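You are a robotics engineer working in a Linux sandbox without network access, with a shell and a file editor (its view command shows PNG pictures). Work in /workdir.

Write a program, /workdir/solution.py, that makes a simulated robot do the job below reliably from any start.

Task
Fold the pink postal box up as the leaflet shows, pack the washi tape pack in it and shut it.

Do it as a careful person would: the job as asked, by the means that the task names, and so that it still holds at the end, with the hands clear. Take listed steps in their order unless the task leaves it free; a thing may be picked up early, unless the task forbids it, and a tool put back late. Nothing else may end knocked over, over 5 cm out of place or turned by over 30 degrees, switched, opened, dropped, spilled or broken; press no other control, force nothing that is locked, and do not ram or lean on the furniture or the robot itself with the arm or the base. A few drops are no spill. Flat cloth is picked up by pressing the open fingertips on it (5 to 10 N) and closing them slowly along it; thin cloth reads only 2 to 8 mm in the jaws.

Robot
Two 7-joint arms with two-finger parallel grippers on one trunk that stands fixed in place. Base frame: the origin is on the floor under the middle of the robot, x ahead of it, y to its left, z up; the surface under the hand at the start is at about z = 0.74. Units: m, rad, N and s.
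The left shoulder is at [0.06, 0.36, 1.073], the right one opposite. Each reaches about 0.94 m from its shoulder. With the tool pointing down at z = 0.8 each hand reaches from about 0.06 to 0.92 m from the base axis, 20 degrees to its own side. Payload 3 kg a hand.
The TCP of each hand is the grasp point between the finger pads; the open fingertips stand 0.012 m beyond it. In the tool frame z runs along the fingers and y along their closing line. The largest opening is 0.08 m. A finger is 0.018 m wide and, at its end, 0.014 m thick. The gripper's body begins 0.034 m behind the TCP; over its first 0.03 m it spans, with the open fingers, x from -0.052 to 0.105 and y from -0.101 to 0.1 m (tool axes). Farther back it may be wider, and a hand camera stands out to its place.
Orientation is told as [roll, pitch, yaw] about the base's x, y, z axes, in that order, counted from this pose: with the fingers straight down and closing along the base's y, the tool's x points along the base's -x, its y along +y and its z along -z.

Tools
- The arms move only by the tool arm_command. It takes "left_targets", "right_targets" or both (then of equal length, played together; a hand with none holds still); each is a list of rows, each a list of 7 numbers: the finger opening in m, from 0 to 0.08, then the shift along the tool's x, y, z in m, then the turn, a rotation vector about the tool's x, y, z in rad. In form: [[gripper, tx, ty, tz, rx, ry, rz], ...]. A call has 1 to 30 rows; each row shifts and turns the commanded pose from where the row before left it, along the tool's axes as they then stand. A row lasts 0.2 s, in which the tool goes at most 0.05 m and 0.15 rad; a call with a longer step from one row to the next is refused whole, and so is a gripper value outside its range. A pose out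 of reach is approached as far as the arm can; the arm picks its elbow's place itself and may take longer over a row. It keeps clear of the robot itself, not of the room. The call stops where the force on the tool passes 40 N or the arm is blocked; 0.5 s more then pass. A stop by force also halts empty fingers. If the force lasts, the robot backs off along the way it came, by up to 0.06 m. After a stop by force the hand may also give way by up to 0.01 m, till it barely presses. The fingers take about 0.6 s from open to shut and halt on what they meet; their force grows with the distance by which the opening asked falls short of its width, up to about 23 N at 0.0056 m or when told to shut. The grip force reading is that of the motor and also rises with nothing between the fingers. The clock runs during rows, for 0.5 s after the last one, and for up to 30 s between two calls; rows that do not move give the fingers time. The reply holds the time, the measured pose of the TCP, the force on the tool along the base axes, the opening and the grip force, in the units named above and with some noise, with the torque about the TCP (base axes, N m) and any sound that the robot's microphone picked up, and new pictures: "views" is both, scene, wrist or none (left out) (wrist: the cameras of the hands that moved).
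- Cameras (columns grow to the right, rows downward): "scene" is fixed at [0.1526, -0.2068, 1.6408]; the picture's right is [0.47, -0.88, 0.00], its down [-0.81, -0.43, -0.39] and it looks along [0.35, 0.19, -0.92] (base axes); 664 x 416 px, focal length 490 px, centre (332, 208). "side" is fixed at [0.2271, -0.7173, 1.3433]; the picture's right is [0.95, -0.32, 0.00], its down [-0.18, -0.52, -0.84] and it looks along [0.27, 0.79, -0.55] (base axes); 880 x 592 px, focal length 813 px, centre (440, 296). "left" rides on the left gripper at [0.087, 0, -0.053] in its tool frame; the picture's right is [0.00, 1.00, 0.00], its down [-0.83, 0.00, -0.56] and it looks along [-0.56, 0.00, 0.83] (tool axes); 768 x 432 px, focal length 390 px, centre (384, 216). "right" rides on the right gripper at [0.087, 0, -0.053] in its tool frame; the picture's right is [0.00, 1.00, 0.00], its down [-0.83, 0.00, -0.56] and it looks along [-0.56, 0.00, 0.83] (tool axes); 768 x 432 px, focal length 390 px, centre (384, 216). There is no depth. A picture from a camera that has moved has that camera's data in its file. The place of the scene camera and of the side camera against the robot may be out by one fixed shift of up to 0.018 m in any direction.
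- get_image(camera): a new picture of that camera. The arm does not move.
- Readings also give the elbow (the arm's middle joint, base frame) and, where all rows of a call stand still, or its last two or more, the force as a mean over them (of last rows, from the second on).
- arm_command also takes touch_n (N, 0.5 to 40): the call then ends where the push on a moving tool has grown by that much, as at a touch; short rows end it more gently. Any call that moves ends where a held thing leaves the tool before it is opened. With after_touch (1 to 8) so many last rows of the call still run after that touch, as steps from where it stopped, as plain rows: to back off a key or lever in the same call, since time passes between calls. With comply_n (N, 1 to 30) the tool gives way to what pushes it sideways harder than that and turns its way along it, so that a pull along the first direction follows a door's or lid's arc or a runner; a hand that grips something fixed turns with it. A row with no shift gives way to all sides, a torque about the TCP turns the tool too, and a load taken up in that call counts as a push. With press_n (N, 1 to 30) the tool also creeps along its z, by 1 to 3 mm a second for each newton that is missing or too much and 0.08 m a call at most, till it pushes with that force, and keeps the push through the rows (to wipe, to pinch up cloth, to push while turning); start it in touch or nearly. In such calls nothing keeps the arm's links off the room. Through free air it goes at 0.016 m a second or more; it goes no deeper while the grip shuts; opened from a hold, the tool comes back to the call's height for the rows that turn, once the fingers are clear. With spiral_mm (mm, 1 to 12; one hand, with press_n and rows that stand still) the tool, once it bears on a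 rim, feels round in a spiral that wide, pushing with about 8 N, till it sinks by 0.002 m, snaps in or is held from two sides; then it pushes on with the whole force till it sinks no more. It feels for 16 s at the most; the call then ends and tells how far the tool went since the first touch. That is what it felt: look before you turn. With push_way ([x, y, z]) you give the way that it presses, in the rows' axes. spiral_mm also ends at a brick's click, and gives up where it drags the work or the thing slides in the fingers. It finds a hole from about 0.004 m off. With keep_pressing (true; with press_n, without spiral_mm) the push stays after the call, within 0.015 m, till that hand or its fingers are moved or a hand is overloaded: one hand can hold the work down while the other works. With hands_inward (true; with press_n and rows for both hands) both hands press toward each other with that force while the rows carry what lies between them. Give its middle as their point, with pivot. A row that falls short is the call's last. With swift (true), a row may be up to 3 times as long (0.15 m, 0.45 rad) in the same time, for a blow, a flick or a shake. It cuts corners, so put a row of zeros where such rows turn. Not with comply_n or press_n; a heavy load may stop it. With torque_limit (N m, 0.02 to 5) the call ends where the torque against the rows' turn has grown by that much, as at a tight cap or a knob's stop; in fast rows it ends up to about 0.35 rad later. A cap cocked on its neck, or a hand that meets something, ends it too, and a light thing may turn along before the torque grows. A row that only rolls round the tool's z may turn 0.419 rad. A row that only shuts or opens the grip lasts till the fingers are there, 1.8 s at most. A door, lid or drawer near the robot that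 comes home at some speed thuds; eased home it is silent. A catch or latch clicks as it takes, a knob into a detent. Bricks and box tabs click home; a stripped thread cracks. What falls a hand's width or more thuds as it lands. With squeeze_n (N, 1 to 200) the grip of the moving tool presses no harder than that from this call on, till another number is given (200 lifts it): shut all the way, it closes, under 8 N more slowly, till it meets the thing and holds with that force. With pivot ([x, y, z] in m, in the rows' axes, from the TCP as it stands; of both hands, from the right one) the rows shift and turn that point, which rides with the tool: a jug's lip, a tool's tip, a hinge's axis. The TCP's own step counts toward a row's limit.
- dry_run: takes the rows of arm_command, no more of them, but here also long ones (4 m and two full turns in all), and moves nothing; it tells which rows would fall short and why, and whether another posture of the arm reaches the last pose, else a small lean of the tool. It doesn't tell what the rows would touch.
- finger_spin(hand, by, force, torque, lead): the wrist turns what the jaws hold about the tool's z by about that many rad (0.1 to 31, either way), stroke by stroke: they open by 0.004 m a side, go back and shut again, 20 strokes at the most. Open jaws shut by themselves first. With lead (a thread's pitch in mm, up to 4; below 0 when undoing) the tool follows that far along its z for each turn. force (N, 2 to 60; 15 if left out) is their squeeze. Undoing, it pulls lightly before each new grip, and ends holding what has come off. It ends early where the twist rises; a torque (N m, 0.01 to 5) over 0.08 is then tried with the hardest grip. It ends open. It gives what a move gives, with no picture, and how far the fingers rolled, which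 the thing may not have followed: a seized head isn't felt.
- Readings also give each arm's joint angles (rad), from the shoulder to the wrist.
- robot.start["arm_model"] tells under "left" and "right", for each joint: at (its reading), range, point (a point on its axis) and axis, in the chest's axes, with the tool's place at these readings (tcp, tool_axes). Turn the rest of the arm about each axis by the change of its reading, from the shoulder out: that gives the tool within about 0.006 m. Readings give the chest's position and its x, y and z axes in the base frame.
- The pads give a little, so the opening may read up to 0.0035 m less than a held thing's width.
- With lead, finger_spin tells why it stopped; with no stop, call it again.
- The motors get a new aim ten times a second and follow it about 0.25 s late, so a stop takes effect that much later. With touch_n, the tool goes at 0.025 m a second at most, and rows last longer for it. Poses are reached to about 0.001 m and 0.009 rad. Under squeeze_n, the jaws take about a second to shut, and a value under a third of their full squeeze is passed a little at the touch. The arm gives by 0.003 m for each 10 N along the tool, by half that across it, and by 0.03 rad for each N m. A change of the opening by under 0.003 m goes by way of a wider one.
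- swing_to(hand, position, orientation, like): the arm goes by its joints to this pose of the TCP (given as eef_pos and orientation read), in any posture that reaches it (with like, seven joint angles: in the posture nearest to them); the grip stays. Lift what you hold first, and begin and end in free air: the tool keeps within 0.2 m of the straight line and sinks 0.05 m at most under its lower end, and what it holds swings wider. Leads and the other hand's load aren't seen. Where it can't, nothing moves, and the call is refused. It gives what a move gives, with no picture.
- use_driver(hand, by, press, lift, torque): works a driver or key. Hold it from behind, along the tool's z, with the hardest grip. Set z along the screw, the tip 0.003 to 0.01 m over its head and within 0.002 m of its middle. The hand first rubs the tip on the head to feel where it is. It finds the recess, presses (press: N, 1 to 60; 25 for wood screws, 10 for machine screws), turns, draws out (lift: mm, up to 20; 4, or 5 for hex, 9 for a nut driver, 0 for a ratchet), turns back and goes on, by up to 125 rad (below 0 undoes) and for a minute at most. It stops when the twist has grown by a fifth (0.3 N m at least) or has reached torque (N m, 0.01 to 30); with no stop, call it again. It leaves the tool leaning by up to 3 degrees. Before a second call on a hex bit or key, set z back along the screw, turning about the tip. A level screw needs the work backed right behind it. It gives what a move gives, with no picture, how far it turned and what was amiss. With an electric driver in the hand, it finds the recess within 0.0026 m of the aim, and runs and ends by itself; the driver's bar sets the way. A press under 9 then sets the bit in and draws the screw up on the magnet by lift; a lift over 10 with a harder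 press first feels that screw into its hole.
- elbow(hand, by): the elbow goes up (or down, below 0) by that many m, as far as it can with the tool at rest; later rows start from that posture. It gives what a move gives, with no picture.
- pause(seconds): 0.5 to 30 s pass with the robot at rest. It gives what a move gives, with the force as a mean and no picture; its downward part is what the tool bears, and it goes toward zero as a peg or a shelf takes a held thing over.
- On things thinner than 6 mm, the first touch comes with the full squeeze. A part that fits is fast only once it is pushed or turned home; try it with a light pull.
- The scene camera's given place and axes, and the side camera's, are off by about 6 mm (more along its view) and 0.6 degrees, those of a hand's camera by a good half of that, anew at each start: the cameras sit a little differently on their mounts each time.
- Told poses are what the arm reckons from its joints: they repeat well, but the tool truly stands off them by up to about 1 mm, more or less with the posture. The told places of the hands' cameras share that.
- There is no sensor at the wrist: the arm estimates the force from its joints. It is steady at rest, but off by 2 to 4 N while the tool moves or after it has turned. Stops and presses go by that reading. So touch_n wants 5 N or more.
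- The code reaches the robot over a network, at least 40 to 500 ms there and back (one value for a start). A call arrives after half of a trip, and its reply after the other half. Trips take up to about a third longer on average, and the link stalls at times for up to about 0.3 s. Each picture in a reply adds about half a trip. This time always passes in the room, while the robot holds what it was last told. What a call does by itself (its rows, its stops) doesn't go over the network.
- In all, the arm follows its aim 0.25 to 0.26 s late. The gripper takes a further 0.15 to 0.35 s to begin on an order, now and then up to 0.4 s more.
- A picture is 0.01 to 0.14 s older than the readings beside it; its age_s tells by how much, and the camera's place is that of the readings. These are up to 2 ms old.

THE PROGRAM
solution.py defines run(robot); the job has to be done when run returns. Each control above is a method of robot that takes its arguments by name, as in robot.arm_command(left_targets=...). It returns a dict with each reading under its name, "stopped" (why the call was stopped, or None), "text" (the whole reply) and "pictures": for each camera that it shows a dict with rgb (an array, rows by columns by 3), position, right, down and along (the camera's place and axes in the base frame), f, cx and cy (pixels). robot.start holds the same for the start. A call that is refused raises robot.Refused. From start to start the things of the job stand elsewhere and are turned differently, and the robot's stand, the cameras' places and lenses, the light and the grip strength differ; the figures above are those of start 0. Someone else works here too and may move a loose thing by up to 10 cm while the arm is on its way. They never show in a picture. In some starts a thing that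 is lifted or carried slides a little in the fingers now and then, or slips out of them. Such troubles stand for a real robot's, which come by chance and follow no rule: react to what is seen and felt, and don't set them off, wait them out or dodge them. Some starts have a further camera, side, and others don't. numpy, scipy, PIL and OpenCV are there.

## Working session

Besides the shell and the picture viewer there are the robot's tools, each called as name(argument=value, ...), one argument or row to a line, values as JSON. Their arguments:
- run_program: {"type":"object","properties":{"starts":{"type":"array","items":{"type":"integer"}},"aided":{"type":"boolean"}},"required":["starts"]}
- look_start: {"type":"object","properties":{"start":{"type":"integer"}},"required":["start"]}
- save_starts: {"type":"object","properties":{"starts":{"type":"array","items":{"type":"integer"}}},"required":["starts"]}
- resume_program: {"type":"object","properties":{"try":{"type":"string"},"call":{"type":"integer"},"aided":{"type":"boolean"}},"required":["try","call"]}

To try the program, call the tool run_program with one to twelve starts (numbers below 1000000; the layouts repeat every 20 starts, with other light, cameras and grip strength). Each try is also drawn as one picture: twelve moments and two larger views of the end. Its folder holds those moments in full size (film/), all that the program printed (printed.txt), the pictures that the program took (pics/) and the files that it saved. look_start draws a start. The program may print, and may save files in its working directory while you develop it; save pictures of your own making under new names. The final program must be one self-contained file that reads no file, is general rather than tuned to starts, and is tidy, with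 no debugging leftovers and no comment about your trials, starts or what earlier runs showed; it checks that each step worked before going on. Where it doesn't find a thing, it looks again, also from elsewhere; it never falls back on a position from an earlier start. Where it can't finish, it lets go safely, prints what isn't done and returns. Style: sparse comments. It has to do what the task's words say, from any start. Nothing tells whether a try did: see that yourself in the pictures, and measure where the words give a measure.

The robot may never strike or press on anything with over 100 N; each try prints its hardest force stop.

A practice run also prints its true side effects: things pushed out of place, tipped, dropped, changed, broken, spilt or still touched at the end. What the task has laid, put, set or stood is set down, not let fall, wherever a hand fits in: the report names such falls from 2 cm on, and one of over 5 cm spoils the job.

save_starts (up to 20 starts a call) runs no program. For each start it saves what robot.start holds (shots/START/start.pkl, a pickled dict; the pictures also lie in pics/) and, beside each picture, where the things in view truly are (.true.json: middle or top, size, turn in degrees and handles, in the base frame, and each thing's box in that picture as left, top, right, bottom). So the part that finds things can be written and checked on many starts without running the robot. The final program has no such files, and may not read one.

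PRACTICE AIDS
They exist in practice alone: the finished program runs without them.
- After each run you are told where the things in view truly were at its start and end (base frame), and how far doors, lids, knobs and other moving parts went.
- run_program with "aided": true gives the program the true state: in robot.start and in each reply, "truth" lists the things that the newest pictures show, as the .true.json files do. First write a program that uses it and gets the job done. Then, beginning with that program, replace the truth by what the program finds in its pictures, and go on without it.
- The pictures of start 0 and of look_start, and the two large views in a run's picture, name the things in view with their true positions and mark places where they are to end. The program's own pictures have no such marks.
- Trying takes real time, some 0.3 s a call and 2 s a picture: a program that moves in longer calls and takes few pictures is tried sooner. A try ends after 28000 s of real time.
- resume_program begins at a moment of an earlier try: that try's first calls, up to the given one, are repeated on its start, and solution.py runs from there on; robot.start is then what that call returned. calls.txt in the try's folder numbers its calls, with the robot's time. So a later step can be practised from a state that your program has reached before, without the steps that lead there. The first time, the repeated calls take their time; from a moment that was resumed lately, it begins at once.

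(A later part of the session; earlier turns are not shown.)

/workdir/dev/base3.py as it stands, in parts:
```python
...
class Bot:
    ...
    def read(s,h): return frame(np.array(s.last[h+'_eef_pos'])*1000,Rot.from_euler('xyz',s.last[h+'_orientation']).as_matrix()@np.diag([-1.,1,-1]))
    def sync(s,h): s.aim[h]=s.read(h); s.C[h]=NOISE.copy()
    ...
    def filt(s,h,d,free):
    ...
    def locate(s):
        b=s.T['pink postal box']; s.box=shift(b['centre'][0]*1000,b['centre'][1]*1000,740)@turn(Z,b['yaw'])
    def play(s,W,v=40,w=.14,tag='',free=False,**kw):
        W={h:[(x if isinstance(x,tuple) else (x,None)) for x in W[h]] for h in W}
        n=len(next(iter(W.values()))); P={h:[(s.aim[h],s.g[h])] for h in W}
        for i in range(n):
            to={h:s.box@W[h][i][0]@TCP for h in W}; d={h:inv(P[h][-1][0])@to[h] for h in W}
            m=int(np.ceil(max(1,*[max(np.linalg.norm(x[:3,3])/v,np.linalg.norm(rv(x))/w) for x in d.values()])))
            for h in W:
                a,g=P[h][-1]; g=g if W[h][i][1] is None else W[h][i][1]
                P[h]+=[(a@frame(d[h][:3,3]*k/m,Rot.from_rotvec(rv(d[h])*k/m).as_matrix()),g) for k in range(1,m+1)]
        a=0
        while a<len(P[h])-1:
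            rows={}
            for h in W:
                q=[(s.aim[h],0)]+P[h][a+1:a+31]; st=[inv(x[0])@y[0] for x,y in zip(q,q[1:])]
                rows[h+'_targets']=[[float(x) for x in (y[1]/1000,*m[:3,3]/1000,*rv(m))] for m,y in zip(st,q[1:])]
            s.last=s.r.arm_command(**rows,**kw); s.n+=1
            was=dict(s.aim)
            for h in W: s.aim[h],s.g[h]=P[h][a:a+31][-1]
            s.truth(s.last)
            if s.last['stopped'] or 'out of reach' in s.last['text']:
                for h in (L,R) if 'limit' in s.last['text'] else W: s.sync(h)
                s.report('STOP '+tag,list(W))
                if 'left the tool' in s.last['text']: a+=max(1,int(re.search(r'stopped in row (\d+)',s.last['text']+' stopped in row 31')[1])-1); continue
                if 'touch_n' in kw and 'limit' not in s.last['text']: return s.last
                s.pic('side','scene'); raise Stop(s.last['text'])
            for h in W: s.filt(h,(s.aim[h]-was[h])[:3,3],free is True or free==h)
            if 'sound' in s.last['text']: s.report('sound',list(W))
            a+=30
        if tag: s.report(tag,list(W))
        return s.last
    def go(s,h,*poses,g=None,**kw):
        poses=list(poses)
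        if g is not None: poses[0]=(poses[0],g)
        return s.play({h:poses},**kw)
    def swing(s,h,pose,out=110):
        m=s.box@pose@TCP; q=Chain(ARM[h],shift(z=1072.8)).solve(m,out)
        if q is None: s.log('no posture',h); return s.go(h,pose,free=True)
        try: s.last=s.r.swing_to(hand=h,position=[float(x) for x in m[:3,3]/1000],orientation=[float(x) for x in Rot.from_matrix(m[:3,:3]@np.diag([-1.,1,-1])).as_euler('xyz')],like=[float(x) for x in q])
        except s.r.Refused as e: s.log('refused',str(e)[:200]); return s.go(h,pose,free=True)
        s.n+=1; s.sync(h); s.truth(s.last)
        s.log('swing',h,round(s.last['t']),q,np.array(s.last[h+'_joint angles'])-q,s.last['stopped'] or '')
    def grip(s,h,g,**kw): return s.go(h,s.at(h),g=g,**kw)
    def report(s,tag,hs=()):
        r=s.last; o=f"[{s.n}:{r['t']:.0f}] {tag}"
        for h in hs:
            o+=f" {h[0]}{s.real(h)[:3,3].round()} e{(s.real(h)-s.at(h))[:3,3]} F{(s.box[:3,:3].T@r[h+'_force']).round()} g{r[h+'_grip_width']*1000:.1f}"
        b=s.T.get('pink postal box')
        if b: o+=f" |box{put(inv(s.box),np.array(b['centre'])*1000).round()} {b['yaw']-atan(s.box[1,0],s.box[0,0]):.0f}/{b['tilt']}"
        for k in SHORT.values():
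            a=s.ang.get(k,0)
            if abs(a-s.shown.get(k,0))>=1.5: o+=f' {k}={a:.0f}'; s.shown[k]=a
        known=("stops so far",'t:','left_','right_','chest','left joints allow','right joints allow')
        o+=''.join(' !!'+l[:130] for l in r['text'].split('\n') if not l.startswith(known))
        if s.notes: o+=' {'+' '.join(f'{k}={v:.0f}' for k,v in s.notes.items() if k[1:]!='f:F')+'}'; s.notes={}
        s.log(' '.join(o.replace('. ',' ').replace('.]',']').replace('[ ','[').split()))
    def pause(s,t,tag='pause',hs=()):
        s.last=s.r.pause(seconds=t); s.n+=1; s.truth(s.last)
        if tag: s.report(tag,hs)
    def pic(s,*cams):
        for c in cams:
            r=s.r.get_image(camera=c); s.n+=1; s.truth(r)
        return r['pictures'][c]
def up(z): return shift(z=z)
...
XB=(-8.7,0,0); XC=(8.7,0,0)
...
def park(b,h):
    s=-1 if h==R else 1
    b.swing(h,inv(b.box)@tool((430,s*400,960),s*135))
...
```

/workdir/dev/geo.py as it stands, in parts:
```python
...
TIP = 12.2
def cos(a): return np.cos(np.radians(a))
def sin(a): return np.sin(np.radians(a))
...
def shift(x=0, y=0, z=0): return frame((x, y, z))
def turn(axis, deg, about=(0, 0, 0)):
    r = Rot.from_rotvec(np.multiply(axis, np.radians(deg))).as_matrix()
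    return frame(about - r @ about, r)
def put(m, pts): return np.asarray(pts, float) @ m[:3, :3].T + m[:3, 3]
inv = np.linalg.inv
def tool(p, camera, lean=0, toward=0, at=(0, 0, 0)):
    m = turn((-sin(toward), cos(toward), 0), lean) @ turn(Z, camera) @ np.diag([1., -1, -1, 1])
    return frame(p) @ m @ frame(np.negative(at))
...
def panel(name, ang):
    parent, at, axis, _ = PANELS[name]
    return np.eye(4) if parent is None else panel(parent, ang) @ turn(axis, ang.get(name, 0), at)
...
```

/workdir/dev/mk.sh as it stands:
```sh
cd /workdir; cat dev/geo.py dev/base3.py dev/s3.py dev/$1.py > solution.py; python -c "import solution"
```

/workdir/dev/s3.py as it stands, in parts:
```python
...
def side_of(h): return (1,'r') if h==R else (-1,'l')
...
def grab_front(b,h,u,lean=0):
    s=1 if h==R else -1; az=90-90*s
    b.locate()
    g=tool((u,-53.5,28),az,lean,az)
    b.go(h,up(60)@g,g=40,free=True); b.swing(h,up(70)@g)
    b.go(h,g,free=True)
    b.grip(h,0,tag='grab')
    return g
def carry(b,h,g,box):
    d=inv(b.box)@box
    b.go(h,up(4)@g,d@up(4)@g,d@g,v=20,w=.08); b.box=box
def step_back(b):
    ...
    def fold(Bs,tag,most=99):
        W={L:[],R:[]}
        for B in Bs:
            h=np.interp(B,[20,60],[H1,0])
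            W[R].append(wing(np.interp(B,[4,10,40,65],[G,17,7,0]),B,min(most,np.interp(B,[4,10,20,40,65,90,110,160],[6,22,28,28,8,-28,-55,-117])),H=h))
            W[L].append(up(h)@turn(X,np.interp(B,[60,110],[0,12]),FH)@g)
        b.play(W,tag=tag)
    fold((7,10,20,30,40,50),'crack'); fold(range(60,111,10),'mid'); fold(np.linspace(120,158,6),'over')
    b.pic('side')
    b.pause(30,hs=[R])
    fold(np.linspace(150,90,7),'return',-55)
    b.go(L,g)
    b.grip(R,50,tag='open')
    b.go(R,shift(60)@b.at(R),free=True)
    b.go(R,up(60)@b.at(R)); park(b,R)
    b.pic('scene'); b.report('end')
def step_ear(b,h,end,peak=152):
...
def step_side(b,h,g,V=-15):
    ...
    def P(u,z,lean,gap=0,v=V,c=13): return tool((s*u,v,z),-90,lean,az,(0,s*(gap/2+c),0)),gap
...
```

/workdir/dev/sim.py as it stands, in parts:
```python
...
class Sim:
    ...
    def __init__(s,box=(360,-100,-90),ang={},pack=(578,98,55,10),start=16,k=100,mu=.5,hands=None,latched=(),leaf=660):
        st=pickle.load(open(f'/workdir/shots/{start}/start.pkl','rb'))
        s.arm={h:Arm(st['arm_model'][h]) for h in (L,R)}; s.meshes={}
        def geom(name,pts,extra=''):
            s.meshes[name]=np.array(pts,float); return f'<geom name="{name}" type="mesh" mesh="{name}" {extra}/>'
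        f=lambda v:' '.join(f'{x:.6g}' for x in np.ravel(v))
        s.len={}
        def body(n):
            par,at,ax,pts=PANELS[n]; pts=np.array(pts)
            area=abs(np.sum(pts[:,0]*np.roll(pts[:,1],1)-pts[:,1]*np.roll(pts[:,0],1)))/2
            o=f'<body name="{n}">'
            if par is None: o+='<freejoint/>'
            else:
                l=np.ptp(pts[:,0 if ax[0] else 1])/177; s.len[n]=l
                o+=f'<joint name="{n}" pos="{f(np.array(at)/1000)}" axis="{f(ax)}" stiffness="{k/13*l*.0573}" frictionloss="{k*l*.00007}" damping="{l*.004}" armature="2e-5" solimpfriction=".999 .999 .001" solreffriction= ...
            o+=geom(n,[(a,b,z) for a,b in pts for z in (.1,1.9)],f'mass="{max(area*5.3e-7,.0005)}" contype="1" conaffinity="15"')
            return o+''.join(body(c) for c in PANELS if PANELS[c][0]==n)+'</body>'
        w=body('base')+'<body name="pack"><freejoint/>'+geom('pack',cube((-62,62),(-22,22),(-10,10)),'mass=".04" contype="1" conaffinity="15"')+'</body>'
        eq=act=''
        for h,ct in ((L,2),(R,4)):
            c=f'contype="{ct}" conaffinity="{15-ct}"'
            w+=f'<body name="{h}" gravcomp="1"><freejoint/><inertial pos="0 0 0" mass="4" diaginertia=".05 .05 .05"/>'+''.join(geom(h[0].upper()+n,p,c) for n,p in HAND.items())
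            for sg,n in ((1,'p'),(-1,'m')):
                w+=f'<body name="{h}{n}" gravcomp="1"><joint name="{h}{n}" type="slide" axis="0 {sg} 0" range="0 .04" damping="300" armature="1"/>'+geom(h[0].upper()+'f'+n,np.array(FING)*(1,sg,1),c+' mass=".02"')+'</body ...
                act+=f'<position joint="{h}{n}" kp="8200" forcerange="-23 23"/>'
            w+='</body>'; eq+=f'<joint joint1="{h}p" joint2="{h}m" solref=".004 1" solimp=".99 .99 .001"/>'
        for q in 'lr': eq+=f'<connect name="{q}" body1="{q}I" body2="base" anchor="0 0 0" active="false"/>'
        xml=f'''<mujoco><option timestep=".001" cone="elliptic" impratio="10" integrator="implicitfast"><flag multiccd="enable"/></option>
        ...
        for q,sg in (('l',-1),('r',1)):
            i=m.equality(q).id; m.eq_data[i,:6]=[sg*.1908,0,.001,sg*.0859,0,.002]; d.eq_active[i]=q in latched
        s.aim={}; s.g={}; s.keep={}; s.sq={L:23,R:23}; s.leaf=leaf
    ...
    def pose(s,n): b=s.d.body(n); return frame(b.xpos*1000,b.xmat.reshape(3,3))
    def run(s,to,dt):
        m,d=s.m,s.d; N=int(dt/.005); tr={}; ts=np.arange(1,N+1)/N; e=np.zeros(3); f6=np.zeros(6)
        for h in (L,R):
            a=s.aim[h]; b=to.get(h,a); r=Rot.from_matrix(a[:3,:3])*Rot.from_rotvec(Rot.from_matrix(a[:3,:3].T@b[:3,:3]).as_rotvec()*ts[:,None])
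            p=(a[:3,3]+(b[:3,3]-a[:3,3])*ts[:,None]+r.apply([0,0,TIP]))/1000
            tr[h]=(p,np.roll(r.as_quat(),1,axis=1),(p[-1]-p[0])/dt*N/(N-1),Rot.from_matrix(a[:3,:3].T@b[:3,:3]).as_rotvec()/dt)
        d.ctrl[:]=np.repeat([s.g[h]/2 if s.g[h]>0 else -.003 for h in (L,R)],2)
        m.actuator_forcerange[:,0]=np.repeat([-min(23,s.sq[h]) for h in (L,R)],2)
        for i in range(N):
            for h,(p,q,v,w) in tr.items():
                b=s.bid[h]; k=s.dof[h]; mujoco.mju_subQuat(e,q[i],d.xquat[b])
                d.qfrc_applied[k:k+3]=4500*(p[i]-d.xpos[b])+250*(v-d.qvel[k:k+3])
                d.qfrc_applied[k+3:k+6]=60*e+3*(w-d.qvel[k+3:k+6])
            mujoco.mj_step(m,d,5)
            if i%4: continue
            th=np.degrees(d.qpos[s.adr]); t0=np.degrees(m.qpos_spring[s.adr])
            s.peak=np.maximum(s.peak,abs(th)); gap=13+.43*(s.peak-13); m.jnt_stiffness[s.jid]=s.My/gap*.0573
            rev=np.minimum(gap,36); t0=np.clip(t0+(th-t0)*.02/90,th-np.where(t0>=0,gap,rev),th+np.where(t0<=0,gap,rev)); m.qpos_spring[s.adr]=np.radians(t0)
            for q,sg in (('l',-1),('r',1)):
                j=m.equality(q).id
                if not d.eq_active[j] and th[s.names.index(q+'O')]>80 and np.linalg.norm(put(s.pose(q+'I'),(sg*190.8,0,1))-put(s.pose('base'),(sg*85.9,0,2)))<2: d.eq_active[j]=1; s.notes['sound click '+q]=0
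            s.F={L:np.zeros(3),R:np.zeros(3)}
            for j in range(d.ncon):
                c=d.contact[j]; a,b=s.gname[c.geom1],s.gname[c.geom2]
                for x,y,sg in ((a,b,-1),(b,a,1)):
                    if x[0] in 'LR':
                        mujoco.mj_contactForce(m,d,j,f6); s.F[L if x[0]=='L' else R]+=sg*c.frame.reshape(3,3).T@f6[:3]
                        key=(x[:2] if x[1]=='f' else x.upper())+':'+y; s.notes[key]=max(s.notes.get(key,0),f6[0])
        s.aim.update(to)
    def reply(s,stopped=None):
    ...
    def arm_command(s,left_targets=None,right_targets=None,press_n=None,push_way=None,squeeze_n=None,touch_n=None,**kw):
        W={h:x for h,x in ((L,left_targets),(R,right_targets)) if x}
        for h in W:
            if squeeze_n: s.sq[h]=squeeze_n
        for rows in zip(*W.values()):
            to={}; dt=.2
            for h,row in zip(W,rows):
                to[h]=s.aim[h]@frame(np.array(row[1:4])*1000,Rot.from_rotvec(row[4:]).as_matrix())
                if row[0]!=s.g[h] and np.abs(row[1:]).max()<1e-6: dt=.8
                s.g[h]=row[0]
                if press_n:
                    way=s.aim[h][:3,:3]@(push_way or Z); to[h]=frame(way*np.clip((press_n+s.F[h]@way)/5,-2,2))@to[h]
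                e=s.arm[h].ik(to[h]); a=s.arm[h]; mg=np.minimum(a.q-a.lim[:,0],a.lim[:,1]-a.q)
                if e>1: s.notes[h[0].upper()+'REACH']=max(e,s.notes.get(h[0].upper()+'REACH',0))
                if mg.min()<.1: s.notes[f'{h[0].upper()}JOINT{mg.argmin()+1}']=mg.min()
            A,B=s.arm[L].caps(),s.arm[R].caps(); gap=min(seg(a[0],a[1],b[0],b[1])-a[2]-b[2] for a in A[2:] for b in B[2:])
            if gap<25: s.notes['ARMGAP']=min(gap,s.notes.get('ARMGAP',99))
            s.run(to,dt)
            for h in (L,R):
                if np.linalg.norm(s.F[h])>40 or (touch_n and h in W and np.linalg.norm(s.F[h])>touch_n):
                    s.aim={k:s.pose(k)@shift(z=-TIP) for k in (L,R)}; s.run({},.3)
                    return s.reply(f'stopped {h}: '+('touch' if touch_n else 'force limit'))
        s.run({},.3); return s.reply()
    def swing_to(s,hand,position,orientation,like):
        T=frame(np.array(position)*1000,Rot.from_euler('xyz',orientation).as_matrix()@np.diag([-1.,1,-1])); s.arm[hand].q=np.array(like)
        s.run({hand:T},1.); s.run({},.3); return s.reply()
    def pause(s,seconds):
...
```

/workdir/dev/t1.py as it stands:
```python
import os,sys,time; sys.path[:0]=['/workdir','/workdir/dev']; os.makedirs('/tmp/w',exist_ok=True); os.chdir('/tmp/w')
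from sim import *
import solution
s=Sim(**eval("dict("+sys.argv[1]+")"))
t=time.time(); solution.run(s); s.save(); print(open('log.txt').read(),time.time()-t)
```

```bash
cd /workdir; python - <<'EOF'
s=open('dev/s3.py').read()
a=s.index("    b.pic('side')\n    for z,l in ((48,12)")
s=s[:a]+'''    b.go(h,*[P(62,z,l,36,c=0) for z,l in ((48,12),(36,9),(19,0),(12,0))],v=6,tag='straddle')
    b.go(h,*[P(92.5-gap,12,0,gap,c=0) for gap in (30,24,18,13,8.5)],P(84,6,0,8.5,c=0),tag='closing')
    b.go(h,*[b.at(h)]*10,press_n=29,tag='press')
    b.grip(h,20)
    b.go(h,P(78,90,0,20,c=0),free=True,tag='off')
def step_pack(b,h):
    b.pic('scene'); t=b.T['washi tape pack']
    yaw=(t['yaw']-45+90)%180-90+45
    g=inv(b.box)@tool((t['centre'][0]*1000,t['centre'][1]*1000,750),yaw)
    b.grip(h,75); b.swing(h,up(130)@g)
    b.go(h,g,free=True); b.grip(h,0,tag='pack'); b.go(h,up(140)@g)
    to=tool((0,-1,12.3),180)
    b.go(h,up(130)@to,up(10)@to,free=True); b.go(h,to,v=5,tag='set')
    b.grip(h,50); b.go(h,up(110)@to,free=True,tag='packed')
def flap_frame(name,phi,B,along):
    lid=panel('lid',dict(B=B,lid=phi-B))
    if name=='tk': return lid@shift(along,206,1)@turn(Z,90)
    s=1 if name=='rw' else -1
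    return lid@shift(s*82.5,101.4+along,1)@turn(Z,90-90*s)
def hook(length,psi,lean,cam,slack=0,depth=15):
    gap=(depth*cos(lean+psi)+1.8)/sin(lean+psi)
    return tool((length*cos(psi),0,length*sin(psi)),cam,lean,0,(0,-np.sign(-cam)*(gap/2-.9),-depth)),gap+slack
def poke(r,psi,lean,cam,gap=18):
    return tool((r*cos(psi)+sin(psi),0,r*sin(psi)-cos(psi)),cam,lean,0,(0,-np.sign(-cam)*gap/2,0)),gap
def step_wing(b,h,peak=166):
    s,k=side_of(h); cam=-90*s
    def at(phi,x): return flap_frame(k+'w',phi,84,60)@x[0],x[1]
    first=at(12,hook(39.5,0,35,cam,16))
    b.go(h,up(70)@first[0],g=first[1],free=True); b.swing(h,up(80)@first[0])
    b.go(h,first,at(12,hook(39.5,0,35,cam,6)),v=20,tag='at wing')
    b.go(h,*[at(12,hook(39.5,a,35-a*.35,cam)) for a in np.linspace(0,66,8)],tag='hooked')
    b.go(h,*[at(np.interp(a,[85,130],[12,-19]),poke(np.interp(a,[80,120],[27,31]),a,np.interp(a,[80,120],[10,0]),cam)) for a in np.linspace(80,110,4)],tag='poke')
    b.go(h,*[at(np.interp(a,[85,130],[12,-19]),poke(31,a,0,cam)) for a in np.linspace(120,peak,6)],tag='over')
    b.pic('side'); b.pause(5,'')
    b.go(h,*[at(np.interp(a,[100,140],[20,-19]),poke(31,a,0,cam)) for a in np.linspace(150,80,6)],tag='back')
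    b.go(h,up(60)@b.at(h),free=True,tag='off')
'''
open('dev/s3.py','w').write(s)
s=open('dev/base3.py').read()
s=s.replace("if 'sound' in s.last['text']: s.report('sound',list(W))","if 'heard' in s.last['text'] and not tag: s.report('sound',list(W))")
s=s.replace("            for h in W: s.filt(h,","            if 'press_n' in kw:\n                for h in W: s.sync(h); s.C[h][:3,:3]+=np.eye(3)*100\n            for h in W: s.filt(h,")
open('dev/base3.py','w').write(s)
EOF
cat > dev/e38.py <<'EOF'
def let_go(b,h):
    b.grip(h,40); b.go(h,up(90)@b.at(h),free=True); park(b,h)
def job(b):
    b.pic('scene'); b.locate()
    let_go(b,L)
    g=grab_front(b,R,55,22)
    carry(b,R,g,shift(410,-80,740)@turn(Z,-90))
    step_ear(b,L,'b'); step_ear(b,L,'f')
    step_side(b,L,g)
    park(b,L); let_go(b,R)
    step_pack(b,L)
    g=grab_front(b,L,-55,22)
    carry(b,L,g,shift(400,-70,740)@turn(Z,-75))
    step_wing(b,R)
    b.pic('side')
EOF
sh dev/mk.sh e38; python dev/t1.py "box=(420,-70,-68),latched='r',ang=dict(F=(86,81),lfe=-5,lbe=-11,rfe=89,rbe=89,rO=(90,51),rT=(90,50),rI=(90,66),B=(84,88),lid=(-62,-57))" | grep -v ^swing| cut -c1-230
```

```text
[8:10] grab r[55 -54 28] e[-0 -0 -0] F[-0 -0 -0] g1.7 |box[1 -0 1] 0/0 F=90 B=83 lfe=-5 lbe=-11 rfe=89 rbe=89 rO=89 rT=82 rI=96 lid=-62 {}
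[12:17] lbe l[-111 26 16] e[-0.1 0 0 ] F[-1 0 0] g-1.1 |box[1 -0 1] 0/0 B=91 lbe=72 {Lf:lw=5 Lf:lbe=2 LBODY:lw=0}
[13:19] lbe l[-66 26 17] e[-0.1 -0.1 0.1] F[-0 -1 0] g-1.1 |box[1 0 1] -0/0 B=80 lbe=147 {Lf:lbe=2}
[16:24] off l[-148 41 78] e[0 -0 -0] F[0 0 0] g-1.1 |box[1 0 1] -0/0 B=79 lbe=85 {Lf:lbe=1}
[18:27] lfe l[-111 -26 15] e[-0.1 0 -0 ] F[-1 0 -0] g-1.1 |box[1 0 1] -0/0 lfe=72 {LJOINT6=0 Lf:lfe=2}
[19:28] lfe l[-66 -26 17] e[-0.1 0.1 0 ] F[-1 0 -0] g-1.1 |box[1 -0 1] 0/0 lfe=151 {Lf:lfe=1}
[22:33] off l[-148 -37 79] e[0 -0 -0] F[0 0 0] g-1.1 |box[1 -0 1] 0/0 lfe=87 {Lf:lfe=1}
[23:34] rolled r[60 -54 46] e[-0 -0.1 0 ] F[-0 -0 0] g1.7 l[-226 -15 63] e[0 -0 0] F[0 0 0] g-1.1 |box[2 -1 20] 0/11 F=83 {}
[25:38] down r[56 -54 28] e[0.6 -0.1 0.2] F[2 -1 1] g1.7 l[-176 -15 19] e[-0.4 0 0.1] F[-2 0 0] g-1.1 |box[2 -0 1] -0/0 F=90 lO=22 lT=10 lI=10 {Lf:lI=5}
[26:39] half l[-121 -15 58] e[-0.2 0 0 ] F[-1 0 0] g-1.1 |box[1 0 1] -0/0 lO=70 lT=5 lI=4 {Lf:lI=2}
[27:40] raised l[-103 -15 77] e[-0.2 -0 0 ] F[-1 -0 0] g-1.1 |box[1 0 1] -0/0 lfe=89 lbe=88 lO=85 {Lf:lI=1}
[28:42] bent l[-66 -15 66] e[-0.2 -0 0.2] F[-1 -0 1] g-1.1 |box[1 0 1] -0/0 lbe=90 lO=91 lT=50 lI=12 {Lf:lI=2}
[29:43] opened l[-80 -15 58] e[0 0 0.3] F[0 0 1] g36.0 |box[1 0 1] -0/0 lO=89 lT=61 {Lf:lI=2}
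[30:45] straddle l[-80 -15 12] e[0.2 0 0.2] F[1 0 1] g36.1 |box[1 0 1] -0/0 lT=88 lI=61 {Lf:lI=1}
[31:47] closing l[-88 -15 6] e[0.2 -0 -0 ] F[1 -0 -0] g8.6 |box[1 -0 1] 0/0 lI=91 !!sound click l {Lf:lI=2 Lf:lO=1}
[32:49] press l[-88 -16 4] e[0 0 0] F[1 -6 31] g8.6 |box[1 -0 1] 0/0 lT=91 lI=88 {Lf:lI=2 LBODY:lT=24}
[34:51] off l[-88 -14 84] e[0 -0 -0] F[0 0 0] g20.0 |box[1 -0 1] 0/0 lI=86 {LBODY:lT=24}
[43:60] pack l[-183 162 10] e[-0 -0 -0] F[-0 -0 -0] g44.0 |box[4 14 1] 3/0 lid=-64 {RJOINT4=0 Lf:pack=23}
[45:63] STOP l[0 -1 46] e[0 0 0] F[-0 0 2] g44.0 |box[6 20 1] 3/0 !!stopped left: force limit {Lf:pack=6}
 10.306066274642944
```

```bash
cd /workdir; python - <<'EOF'
s=open('dev/sim.py').read()
s=s.replace("        s.run({},.3); return s.reply()\n    def swing_to","        if press_n and not kw.get('keep_pressing'):\n            for h in W: s.aim[h]=s.pose(h)@shift(z=-TIP)\n        s.run({},.3); return s.reply()\n    def swing_to")
s=s.replace("s.run({hand:T},1.)","s.run({hand:T},1.5)")
open('dev/sim.py','w').write(s)
s=open('dev/s3.py').read()
s=s.replace("    to=tool((0,-1,12.3),180)","    b.pic('scene'); b.locate(); to=tool((0,-1,12.3),180)")
open('dev/s3.py','w').write(s)
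s=open('dev/e38.py').read()
s=s.replace("b.grip(h,40); b.go(h,up(90)@b.at(h),free=True); park(b,h)","b.grip(h,40,tag='open'); b.go(h,up(90)@b.at(h),free=True,tag='up'); park(b,h)")
open('dev/e38.py','w').write(s)
EOF
sh dev/mk.sh e38; python dev/t1.py "k=140,box=(420,-70,-68),latched='r',ang=dict(F=(86,81),lfe=-5,lbe=-11,rfe=89,rbe=89,rO=(90,51),rT=(90,50),rI=(90,66),B=(84,88),lid=(-62,-57))" | grep -v ^swing| tail -n +17| cut -c1-230
```

```text
[31:48] closing l[-88 -15 6] e[0.3 -0.1 0 ] F[2 -0 0] g8.7 |box[1 -0 1] 0/0 B=82 lT=103 lI=76 !!sound click l {Lf:lI=3 Lf:lO=3}
[32:50] press l[-88 -15 4] e[0 0 0] F[1 -0 1] g8.7 |box[1 -0 1] 0/0 {Lf:lI=2 LBODY:lT=20}
[34:52] off l[-88 -15 90] e[-0 -0 -0] F[0 0 0] g20.0 |box[1 -0 1] 0/0 lT=101 lI=75 {LBODY:lT=2}
[36:55] open r[55 -54 28] e[-0 -0 -0] F[0 0 0] g40.0 |box[2 2 1] 1/0 {}
[37:56] up r[55 -53 118] e[0 0 -0] F[0 0 0] g40.0 |box[2 3 1] 1/0 {RJOINT4=0}
[43:63] pack l[-183 162 10] e[-0 -0 -0] F[-0 -0 -0] g44.0 |box[5 16 1] 4/0 {Lf:pack=23}
[47:67] set l[0 -1 12] e[0 0 -0] F[0 0 -0] g44.0 |box[1 5 1] 1/0 lid=-66 {Lf:pack=6 LBODY:lid=1}
[49:69] packed l[-0 -1 122] e[-0 0 0] F[0 0 0] g50.0 |box[1 5 1] 1/0 F=88 {LBODY:lid=1}
[53:73] grab l[-55 -54 28] e[-0 -0 -0] F[-0 -0 -0] g1.7 |box[1 -0 1] -0/0 F=90 {}
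[57:80] at wing r[104 119 56] e[0.1 0.1 0.2] F[1 0 1] g30.6 |box[1 -0 1] 0/0 lid=-85 rw=-7 {Rf:rw=3}
[58:83] hooked r[94 113 82] e[0 0 -0] F[0 0 0] g5.1 |box[1 0 1] 0/0 lid=-68 rw=-1 {Rf:rw=2}
[59:84] poke r[64 121 72] e[0 -0 0] F[0 0 0] g18.0 |box[1 0 1] 0/0 {}
[60:86] over r[44 118 37] e[0 0.1 0.2] F[-0 0 1] g18.0 |box[1 -0 1] 0/0 lid=-94 {Rf:lid=1}
[63:93] back r[80 105 98] e[-0 -0 0] F[0 0 0] g18.0 |box[1 -0 1] -0/0 lI=76 lid=-71 {Rf:lid=1}
[64:93] off r[80 105 158] e[-0 0 -0] F[0 0 0] g18.0 |box[1 -0 1] -0/0 {}
 16.630651235580444
```

```bash
cd /workdir; python - <<'EOF'
s=open('dev/sim.py').read()
s=s.replace('''eq+=f'<connect name="{q}" body1="{q}I" body2="base" anchor="0 0 0" active="false"/>\'''','''eq+=''.join(f'<joint name="{q}{n}" joint1="{q}{n}" polycoef="1.5708 0 0 0 0" solref=".01 1" solimp=".999 .999 .001" active="false"/>' for n in 'OTI')''')
s=s.replace("i=m.equality(q).id; m.eq_data[i,:6]=[sg*.1908,0,.001,sg*.0859,0,.002]; d.eq_active[i]=q in latched","i=m.equality(q+'O').id; d.eq_active[i:i+3]=q in latched")
s=s.replace("j=m.equality(q).id","j=m.equality(q+'O').id").replace("<2: d.eq_active[j]=1;","<2.5 and th[s.names.index(q+'T')]>84: d.eq_active[j:j+3]=1;")
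open('dev/sim.py','w').write(s)
s=open('dev/s3.py').read()
s=s.replace("first=at(12,hook(39.5,0,35,cam,16))","first=at(12,hook(44,0,35,cam,40))")
s=s.replace("b.go(h,first,at(12,hook(39.5,0,35,cam,6)),v=20,tag='at wing')","b.go(h,first,*[at(12,hook(39.5,0,35,cam,x)) for x in (40,25,12,4)],v=20,tag='at wing')")
open('dev/s3.py','w').write(s)
EOF
cat > dev/e39.py <<'EOF'
def job(b):
    b.pic('scene'); b.locate()
    g=grab_front(b,L,-55,22)
    step_wing(b,R)
    b.pic('side')
EOF
cat > dev/boxed.txt <<'EOF'
box=(400,-70,-75),pack=(400,-70,-75,12.2),latched='rl',ang=dict(F=(86,81),lfe=89,lbe=89,rfe=89,rbe=89,rO=(90,51),rT=(90,50),rI=(90,66),lO=(90,51),lT=(90,50),lI=(90,66),B=(84,88),lid=(-62,-57)
EOF
sh dev/mk.sh e39; python dev/t1.py "k=140,$(cat dev/boxed.txt))" | grep -v ^swing| cut -c1-230
```

```text
[5:6] grab l[-55 -54 28] e[-0 -0 0.1] F[0 -0 0] g1.7 |box[2 0 1] 0/0 F=90 B=83 lfe=90 lbe=89 rfe=90 rbe=89 lO=90 lT=90 lI=90 rO=90 rT=90 rI=90 lid=-62 {}
[8:13] at wing r[104 118 56] e[-0 0 0] F[-0 0 0] g28.6 |box[2 0 1] 0/0 B=79 lid=-64 {Rf:lid=0 Rf:rw=1}
[9:16] hooked r[94 113 82] e[0.4 -0 -0 ] F[2 1 1] g5.5 |box[1 0 1] 0/0 rw=66 {Rf:rw=6}
[10:17] poke r[65 121 72] e[0.7 0.2 0.2] F[3 1 1] g18.4 |box[-0 1 1] 1/0 lid=-78 rw=106 {Rf:rw=4}
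[11:19] over r[44 118 38] e[0.1 0.1 0.5] F[1 1 1] g18.1 |box[1 -0 1] 0/0 lid=-98 rw=166 {Rf:rw=4}
[14:26] back r[80 105 98] e[-0 -0 0] F[0 0 0] g18.0 |box[1 0 1] 0/0 lid=-67 rw=98 {Rf:rw=2}
[15:27] off r[80 105 158] e[-0 0 -0] F[0 0 0] g18.0 |box[1 0 1] 0/0 {}
 5.999497890472412
```

```bash
cd /workdir; cat >> dev/s3.py <<'EOF'
def let_go(b,h):
    b.grip(h,30); b.go(h,up(90)@b.at(h),free=True); park(b,h)
def step_shut(b,peak=125,U=12):
    cam=-90
    def at(phi,x): return flap_frame('tk',phi,83,U)@x[0],x[1]
    first=at(12,hook(46,0,35,cam,40))
    b.go(R,up(70)@first[0],g=first[1],free=True); b.swing(R,up(80)@first[0])
    b.go(R,first,*[at(12,hook(42,0,35,cam,x)) for x in (40,25,12,4)],v=20,tag='at tuck')
    b.go(R,*[at(12,hook(42,a,35-a*.35,cam)) for a in np.linspace(0,66,8)],tag='hooked')
    b.go(R,*[at(np.interp(a,[85,130],[12,0]),poke(np.interp(a,[80,110],[29,32]),a,np.interp(a,[80,120],[10,0]),cam)) for a in np.linspace(80,peak,6)],tag='poke')
    def on_tuck(phi,tk,lean,r=32):
        past=phi+tk-lean>180
        p=put(panel('tk',dict(B=83,lid=phi-83,tk=tk)),(U,206+r-13*past,0))
        return tool(p,0,lean,-90,(0,-9-13*past,0))
    def way(phis): return [on_tuck(p,np.interp(p,[0,30,140],[peak,110,106]),np.interp(p,[70,140],[0,20])) for p in phis]
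    b.go(R,*way(range(10,71,10)),tag='up')
    b.pic('side')
    b.grip(L,20); b.go(L,up(28)@b.at(L),shift(-60,-50,40)@b.at(L),shift(-200,-50,90)@b.at(L),free=True,tag='left')
    b.go(R,*way((80,90,100,108)),tag='upright')
    stop=tool((0,59,34),90,28,90,XB)
    b.go(L,shift(-170,60,40)@stop,g=60,free=True); b.swing(L,shift(-150,50,30)@stop)
    b.go(L,shift(0,30,5)@stop,stop,free=True,tag='stop')
    b.pic('side')
    b.go(R,*way(range(115,151,7)),tag='near')
    b.pic('side')
    b.go(R,*way((155,160,165)),tag='in')
    b.pic('side')
    c=put(panel('lid',dict(B=83,lid=165-83)),(U,206,1)); p=b.at(R)
    b.go(R,*[turn(X,-a,c)@p for a in range(6,37,6)],tag='rolled')
    p=b.at(R)
    b.go(R,*[shift(0,-3*t,-26*t)@p for t in (.25,.5,.75,1)],tag='home')
    b.pic('side')
    b.go(R,shift(0,-25,10)@b.at(R),shift(0,-25,90)@b.at(R),tag='off')
    b.go(L,shift(0,25,0)@b.at(L),shift(-150,40,80)@b.at(L),tag='off')
    b.pause(10); b.pic('side')
EOF
cat > dev/e40.py <<'EOF'
def job(b):
    b.pic('scene'); b.locate()
    g=grab_front(b,L,-22,22)
    carry(b,L,g,shift(400,-70,740)@turn(Z,-55))
    step_shut(b)
EOF
sh dev/mk.sh e40; python dev/t1.py "k=140,$(cat dev/boxed.txt),lw=(96,96),rw=(96,96))" | cut -c1-230
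```

```text
swing left 4 [ 0.1  0.4  0.7  2.5 -1.1  0.   0.5] [0. 0. 0. 0. 0. 0. 0.] 
[5:6] grab l[-22 -54 28] e[-0 -0 0.1] F[-0 -0 -0] g1.7 |box[2 -0 1] -0/0 F=90 B=84 lfe=90 lbe=89 rfe=90 rbe=89 lO=90 lT=90 lI=90 rO=90 rT=90 rI=90 lid=-61 lw=96 rw=96 {}
swing right 13 [ 0.1  0.9  0.9  1.4 -0.6  1.5 -1.2] [0. 0. 0. 0. 0. 0. 0.] 
[9:17] at tuck r[12 186 70] e[-0 -0 0] F[-0 -0 0] g28.6 |box[2 0 1] 0/0 B=79 lid=-66 {Rf:tk=0 Rf:lid=0}
[10:20] hooked r[12 169 97] e[-0.1 0.1 0.3] F[-1 0 2] g6.8 |box[2 0 1] 0/0 B=84 lid=-69 tk=60 {Rf:tk=6 ARMGAP=23}
[11:21] poke r[12 140 79] e[0.2 3.1 1.4] F[1 16 7] g19.5 |box[2 -3 1] -0/0 B=91 lid=-72 tk=72 {ARMGAP=16 Rf:tk=12 Rf:lid=2 RBODY:tk=5}
[12:23] up r[12 55 149] e[0 0.4 0.1] F[0 2 0] g18.4 |box[2 -0 1] -0/0 lid=-6 lw=46 tk=29 {ARMGAP=22 RBODY:tk=14 Rf:tk=14 LBODY:lw=40 Rf:lid=22}
[15:26] left l[-222 -103 118] e[0 0 -0] F[0 0 0] g20.0 |box[-21 -21 1] -1/0 F=88 lid=-18 lw=75 tk=32 {ARMGAP=22 Rf:lid=2 LBODY:lw=3 Rf:tk=1 LJOINT7=0}
[16:27] STOP upright r[ 9 -10 144] e[0 0 0] F[-1 1 7] g19.5 |box[-21 -58 1] 0/0 lid=-1 tk=37 !!stopped right: force limit {Rf:lid=27 Rf:tk=7 RBODY:tk=31}
 6.676983118057251
```

```bash
cd /workdir; python - <<'EOF'
s=open('dev/sim.py').read()
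s=s.replace("""c+' mass=".02"')""","""c+' mass=".02" friction=".9"')""")
open('dev/sim.py','w').write(s)
s=open('dev/s3.py').read()
s=s.replace("at(np.interp(a,[85,130],[12,0]),poke(np.interp(a,[80,110],[29,32])","at(20,poke(np.interp(a,[80,110],[29,32])")
s=s.replace("[at(12,hook(42,a,35-a*.35,cam))","[at(12+a/8,hook(42,a,35-a*.35,cam))").replace("range(10,71,10)","range(30,71,10)").replace("[0,30,140],[peak,110,106]","[20,50,140],[peak,110,106]").replace("U=12","U=20")
s=s.replace("b.grip(L,20); b.go(L,up(28)@b.at(L),shift(-60,-50,40)@b.at(L),shift(-200,-50,90)@b.at(L)","b.grip(L,24); b.go(L,up(30)@b.at(L),shift(-60,-20,40)@b.at(L),shift(-130,-20,90)@b.at(L)")
s+='''def grab_side(b,h,v=-30,lean=10):
    s,k=side_of(h); b.locate()
    g=tool((s*88.3,v,28),-90,lean,-90)
    b.go(h,up(80)@g,g=40,free=True); b.swing(h,up(70)@g)
    b.go(h,g,free=True)
    b.grip(h,0,tag='grab')
    return g
'''
open('dev/s3.py','w').write(s)
s=open('dev/e40.py').read().replace("grab_front(b,L,-22,22)","grab_side(b,L)").replace("-55","-65")
open('dev/e40.py','w').write(s)
s=open('dev/base3.py').read()
s=s.replace("if k[1:]!='f:F')","if k[1:]!='f:F' and not (k in ('Lf:lO','Lf:lI','Rf:rO','Rf:rI') and v>10))")
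open('dev/base3.py','w').write(s)
EOF
sh dev/mk.sh e40; python dev/t1.py "k=140,$(cat dev/boxed.txt),lw=(96,96),rw=(96,96))" | cut -c1-230
```

```text
swing left 4 [-0.2  0.4  1.1  2.5 -1.   0.6  1.9] [0. 0. 0. 0. 0. 0. 0.] 
[5:6] grab l[-88 -30 28] e[0 -0 -0] F[-0 0 -1] g6.5 |box[0 3 1] -0/0 F=85 B=84 lfe=90 lbe=89 rfe=90 rbe=89 lO=90 lT=90 lI=90 rO=90 rT=90 rI=90 lid=-61 lw=96 rw=96 {LJOINT7=0}
swing right 12 [-0.   0.9  0.9  1.4 -0.5  1.5 -1.1] [0. 0. 0. 0. 0. 0. 0.] 
[9:16] at tuck r[20 186 70] e[-0 0.1 0.1] F[-0 0 0] g28.6 |box[0 2 1] -0/0 B=79 lid=-66 {LJOINT7=0 Rf:tk=1 Rf:lid=0}
[10:19] hooked r[20 161 112] e[-0.1 0 0.3] F[-0 0 1] g6.7 |box[0 2 1] -0/0 B=85 lid=-61 tk=61 {Rf:tk=12}
[11:20] poke r[20 125 101] e[0.1 1 0.8] F[-1 5 3] g18.7 |box[0 1 1] -0/0 B=91 lid=-67 tk=118 {Rf:tk=7}
[12:22] up r[20 55 150] e[-0.4 0.5 1.5] F[-2 2 7] g19.5 |box[0 2 1] -0/0 lid=-19 tk=106 {Rf:tk=9}
[15:25] left l[-218 -50 118] e[0 0 -0] F[0 0 0] g24.0 |box[0 -0 1] 0/0 {LJOINT7=0 Rf:tk=5 Lf:lI=0 ARMGAP=11 LJOINT4=0}
[16:26] upright r[20 -11 135] e[-0.3 -0.3 0.8] F[-2 -2 4] g17.9 |box[1 14 1] -0/0 lid=27 tk=87 {Rf:tk=7}
swing left 32 [-0.4  0.5  0.8  2.3 -0.   0.8 -2.3] [0. 0. 0. 0. 0. 0. 0.] 
[19:34] stop l[0 67 31] e[-0 0.3 0.4] F[1 4 5] g60.2 |box[50 -0 1] -13/0 lid=20 lw=101 tk=108 {LJOINT4=0 Rf:tk=12 LJOINT7=0 LCAM:tk=7 LCAM:lw=4 ARMGAP=5 LREACH=402 LJOINT2=0 LBLK:lid=19 Lf:B=16}
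[21:35] near r[20 -59 76] e[-0.2 -1.2 0.7] F[-2 -6 3] g17.5 |box[57 -2 1] -10/0 B=86 lid=67 tk=103 {Lf:B=5 LBLK:lid=1 Rf:tk=8}
[23:36] in r[20 -64 49] e[-0.1 -1.1 0.3] F[-1 -4 2] g17.5 |box[58 1 1] -9/0 B=91 lid=75 tk=106 {Lf:B=8 Rf:tk=7}
[25:38] rolled r[20 -75 67] e[-0.3 -0.6 0.5] F[-2 -2 3] g17.6 |box[58 0 1] -9/0 F=79 tk=90 {Lf:B=7 Rf:tk=5 RJOINT3=0 ARMGAP=7}
[26:39] STOP home r[19 -81 49] e[0 0 0] F[-1 -4 4] g17.4 |box[58 1 1] -9/0 B=86 lid=80 rw=101 tk=86 !!stopped right: force limit {RJOINT3=0 ARMGAP=8 Lf:B=19 Rf:tk=34}
 11.206103801727295
```

```bash
cd /workdir; python - <<'EOF'
s=open('dev/s3.py').read()
a=s.index("    stop=tool((0,59,34)"); z=s.index("def grab_side")
s=s[:a]+'''    b.pause(5,'')
    b.go(R,on_tuck(95,90,5),on_tuck(85,70,0),up(40)@on_tuck(80,60,0),tag='off')
    park(b,L); b.pic('scene'); b.report('lid up')
def step_close(b,h=R,U=0,r=24,beta=30,TK=105):
    b.locate(); B=b.ang['B']; phi0=B+b.ang['lid']; tk0=b.ang['tk']
    gap=r*sin(beta)+r*cos(beta)*np.tan(np.radians(180-TK-beta))+2.4
    def V(phi,tk,r=r):
        p=put(panel('tk',dict(B=B,lid=phi-B,tk=tk)),(U,206+r,0))
        return tool(p,0,max(-35,phi+tk-270+beta),-90,(0,0,0))
    def row(m,g): return m@shift(0,-g/2),g
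    first=row(V(phi0,tk0-15),60)
    b.grip(h,60); b.swing(h,up(50)@first[0])
    b.go(h,first,free=True)
    b.go(h,*[row(V(phi0+(95-phi0)*t,tk0+(TK-tk0)*t),60-15*round(t)) for t in np.linspace(0,1,7)],tag='folded')
    b.go(h,*[row(V(100,TK),g) for g in (gap+6,gap,gap)],tag='gripped')
    b.pic('side')
    b.go(h,*[row(V(p,TK),gap) for p in range(107,150,7)],tag='near')
    b.pic('side')
    b.go(h,*[row(V(p,TK),gap) for p in (155,160,165)],tag='in')
    b.pic('side')
    rear=put(b.at(h),(0,-gap/2,0)); s2=np.hypot(rear[1]-53.5-48*cos(B),rear[2]-49)
    def W(phi,lean,g): return tool(put(panel('lid',dict(B=B,lid=phi-B)),(U,101.4+s2,0)),0,lean,-90,(0,-g/2,0)),g
    b.go(h,W(166,24,gap+8),W(167,16,gap+16),W(169,8,gap+24),tag='loose')
    b.go(h,*[W(p,8,gap+24) for p in (173,177,180,182)],tag='home')
    b.pic('side'); b.pause(5,'')
    b.go(h,up(80)@b.at(h),tag='off')
    b.pause(20); b.pic('side')
'''+s[z:]
s=s.replace("def step_shut","def step_tuck").replace("shift(-60,-20,40)@b.at(L),shift(-130,-20,90)@b.at(L)","shift(-60,0,40)@b.at(L),shift(-150,0,60)@b.at(L)")
open('dev/s3.py','w').write(s)
EOF
cat > dev/e40.py <<'EOF'
def job(b):
    b.pic('scene'); b.locate()
    g=grab_side(b,L)
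    carry(b,L,g,shift(380,-70,740)@turn(Z,-85))
    step_tuck(b)
    g=grab_side(b,R)
    carry(b,R,g,shift(500,-70,740)@turn(Z,-55)); let_go(b,R); b.pic('scene')
    step_close(b)
EOF
sh dev/mk.sh e40; python dev/t1.py "k=140,$(cat dev/boxed.txt),lw=(96,96),rw=(96,96))" | cut -c1-230
```

```text
swing left 4 [-0.2  0.4  1.1  2.5 -1.   0.6  1.9] [0. 0. 0. 0. 0. 0. 0.] 
[5:6] grab l[-88 -30 28] e[0 -0 -0] F[-0 0 -1] g6.5 |box[0 3 1] -0/0 F=85 B=84 lfe=90 lbe=89 rfe=90 rbe=89 lO=90 lT=90 lI=90 rO=90 rT=90 rI=90 lid=-61 lw=96 rw=96 {LJOINT7=0}
swing right 12 [-0.2  0.7  0.8  1.7 -0.3  1.3 -0.9] [0. 0. 0. 0. 0. 0. 0.] 
[9:16] at tuck r[20 186 70] e[-0 0.1 0.1] F[-0 -0 0] g28.6 |box[0 2 1] -0/0 B=79 lid=-66 {LJOINT7=0 Rf:tk=1 Rf:lid=0}
[10:18] hooked r[20 161 112] e[-0.1 0 0.3] F[-1 -0 1] g6.7 |box[0 2 1] -0/0 B=85 lid=-61 tk=61 {Rf:tk=10}
[11:20] poke r[20 125 101] e[0.1 1 0.8] F[-2 5 4] g18.7 |box[0 1 1] -0/0 B=91 lid=-67 tk=118 {Rf:tk=7}
[12:22] up r[20 55 150] e[-0.4 0.5 1.6] F[-3 2 7] g19.6 |box[0 2 1] -0/0 lid=-19 tk=106 {Rf:tk=9}
[15:24] left l[-238 -30 88] e[0 0 -0] F[0 0 0] g24.0 |box[0 -0 1] 0/0 tk=107 {Rf:tk=5 Lf:lI=0 ARMGAP=21 LJOINT4=0}
[16:25] upright r[20 -11 134] e[-0.2 -0.3 0.8] F[3 -1 3] g17.9 |box[1 14 1] -0/0 lid=27 tk=87 {Rf:tk=7}
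[18:32] off r[20 45 213] e[0 -0 -0] F[0 0 0] g18.0 |box[1 17 1] -0/0 lid=-2 tk=69 {Rf:tk=3}
swing left 33 [ 0.6 -0.5 -0.8  2.7 -0.5  0.8 -0.5] [0. 0. 0. 0. 0. 0. 0.] 
[20:33] lid up |box[1 17 1] -0/0
swing right 38 [-1.1  0.3  1.5  2.8 -1.2  0.4  1.4] [0. 0. 0. 0. 0. 0. 0.] 
[24:40] grab r[88 -30 28] e[-0 -0 0] F[-1 -0 1] g6.4 |box[-0 2 1] 0/0 B=88 lid=-4 {Rf:tk=4 RBODY:tk=2}
swing right 46 [ 0.6 -0.5 -0.8  2.7 -0.5  0.8 -0.5] [0. 0. 0. 0. 0. 0. 0.] 
swing right 49 [-0.   1.   1.   1.2 -0.6  1.9 -1.2] [0. 0. 0. 0. 0. 0. 0.] 
[33:51] folded r[-0 41 134] e[-0.3 -0.1 0.6] F[-2 -1 3] g45.2 |box[-0 3 1] 0/0 B=90 lid=6 tk=102 {Rf:tk=3}
[34:52] gripped r[-0 29 133] e[-0.2 -0 0.3] F[-1 -0 2] g35.9 |box[-0 4 1] 0/0 lid=10 {Rf:tk=3 Rf:lid=2}
[36:54] near r[-0 -26 85] e[-0.2 -0.2 0.4] F[-1 -1 2] g35.7 |box[-1 5 1] 0/0 lid=59 tk=96 {Rf:lid=2 Rf:tk=2}
[38:55] in r[-0 -32 61] e[-0.1 -0.1 0.4] F[-0 -1 2] g35.6 |box[-1 6 1] 0/0 F=81 lid=74 tk=93 {Rf:lid=2 Rf:tk=2}
[40:55] loose r[-0 -46 63] e[-0.1 1.7 3.3] F[-0 8 15] g60.4 |box[-1 6 1] 0/0 F=79 tk=91 {Rf:lid=10}
[41:56] STOP home r[-0 -46 63] e[0 0 0] F[0 3 5] g59.6 |box[-1 5 1] 0/0 !!stopped right: force limit {Rf:lid=30}
 11.587868928909302
```

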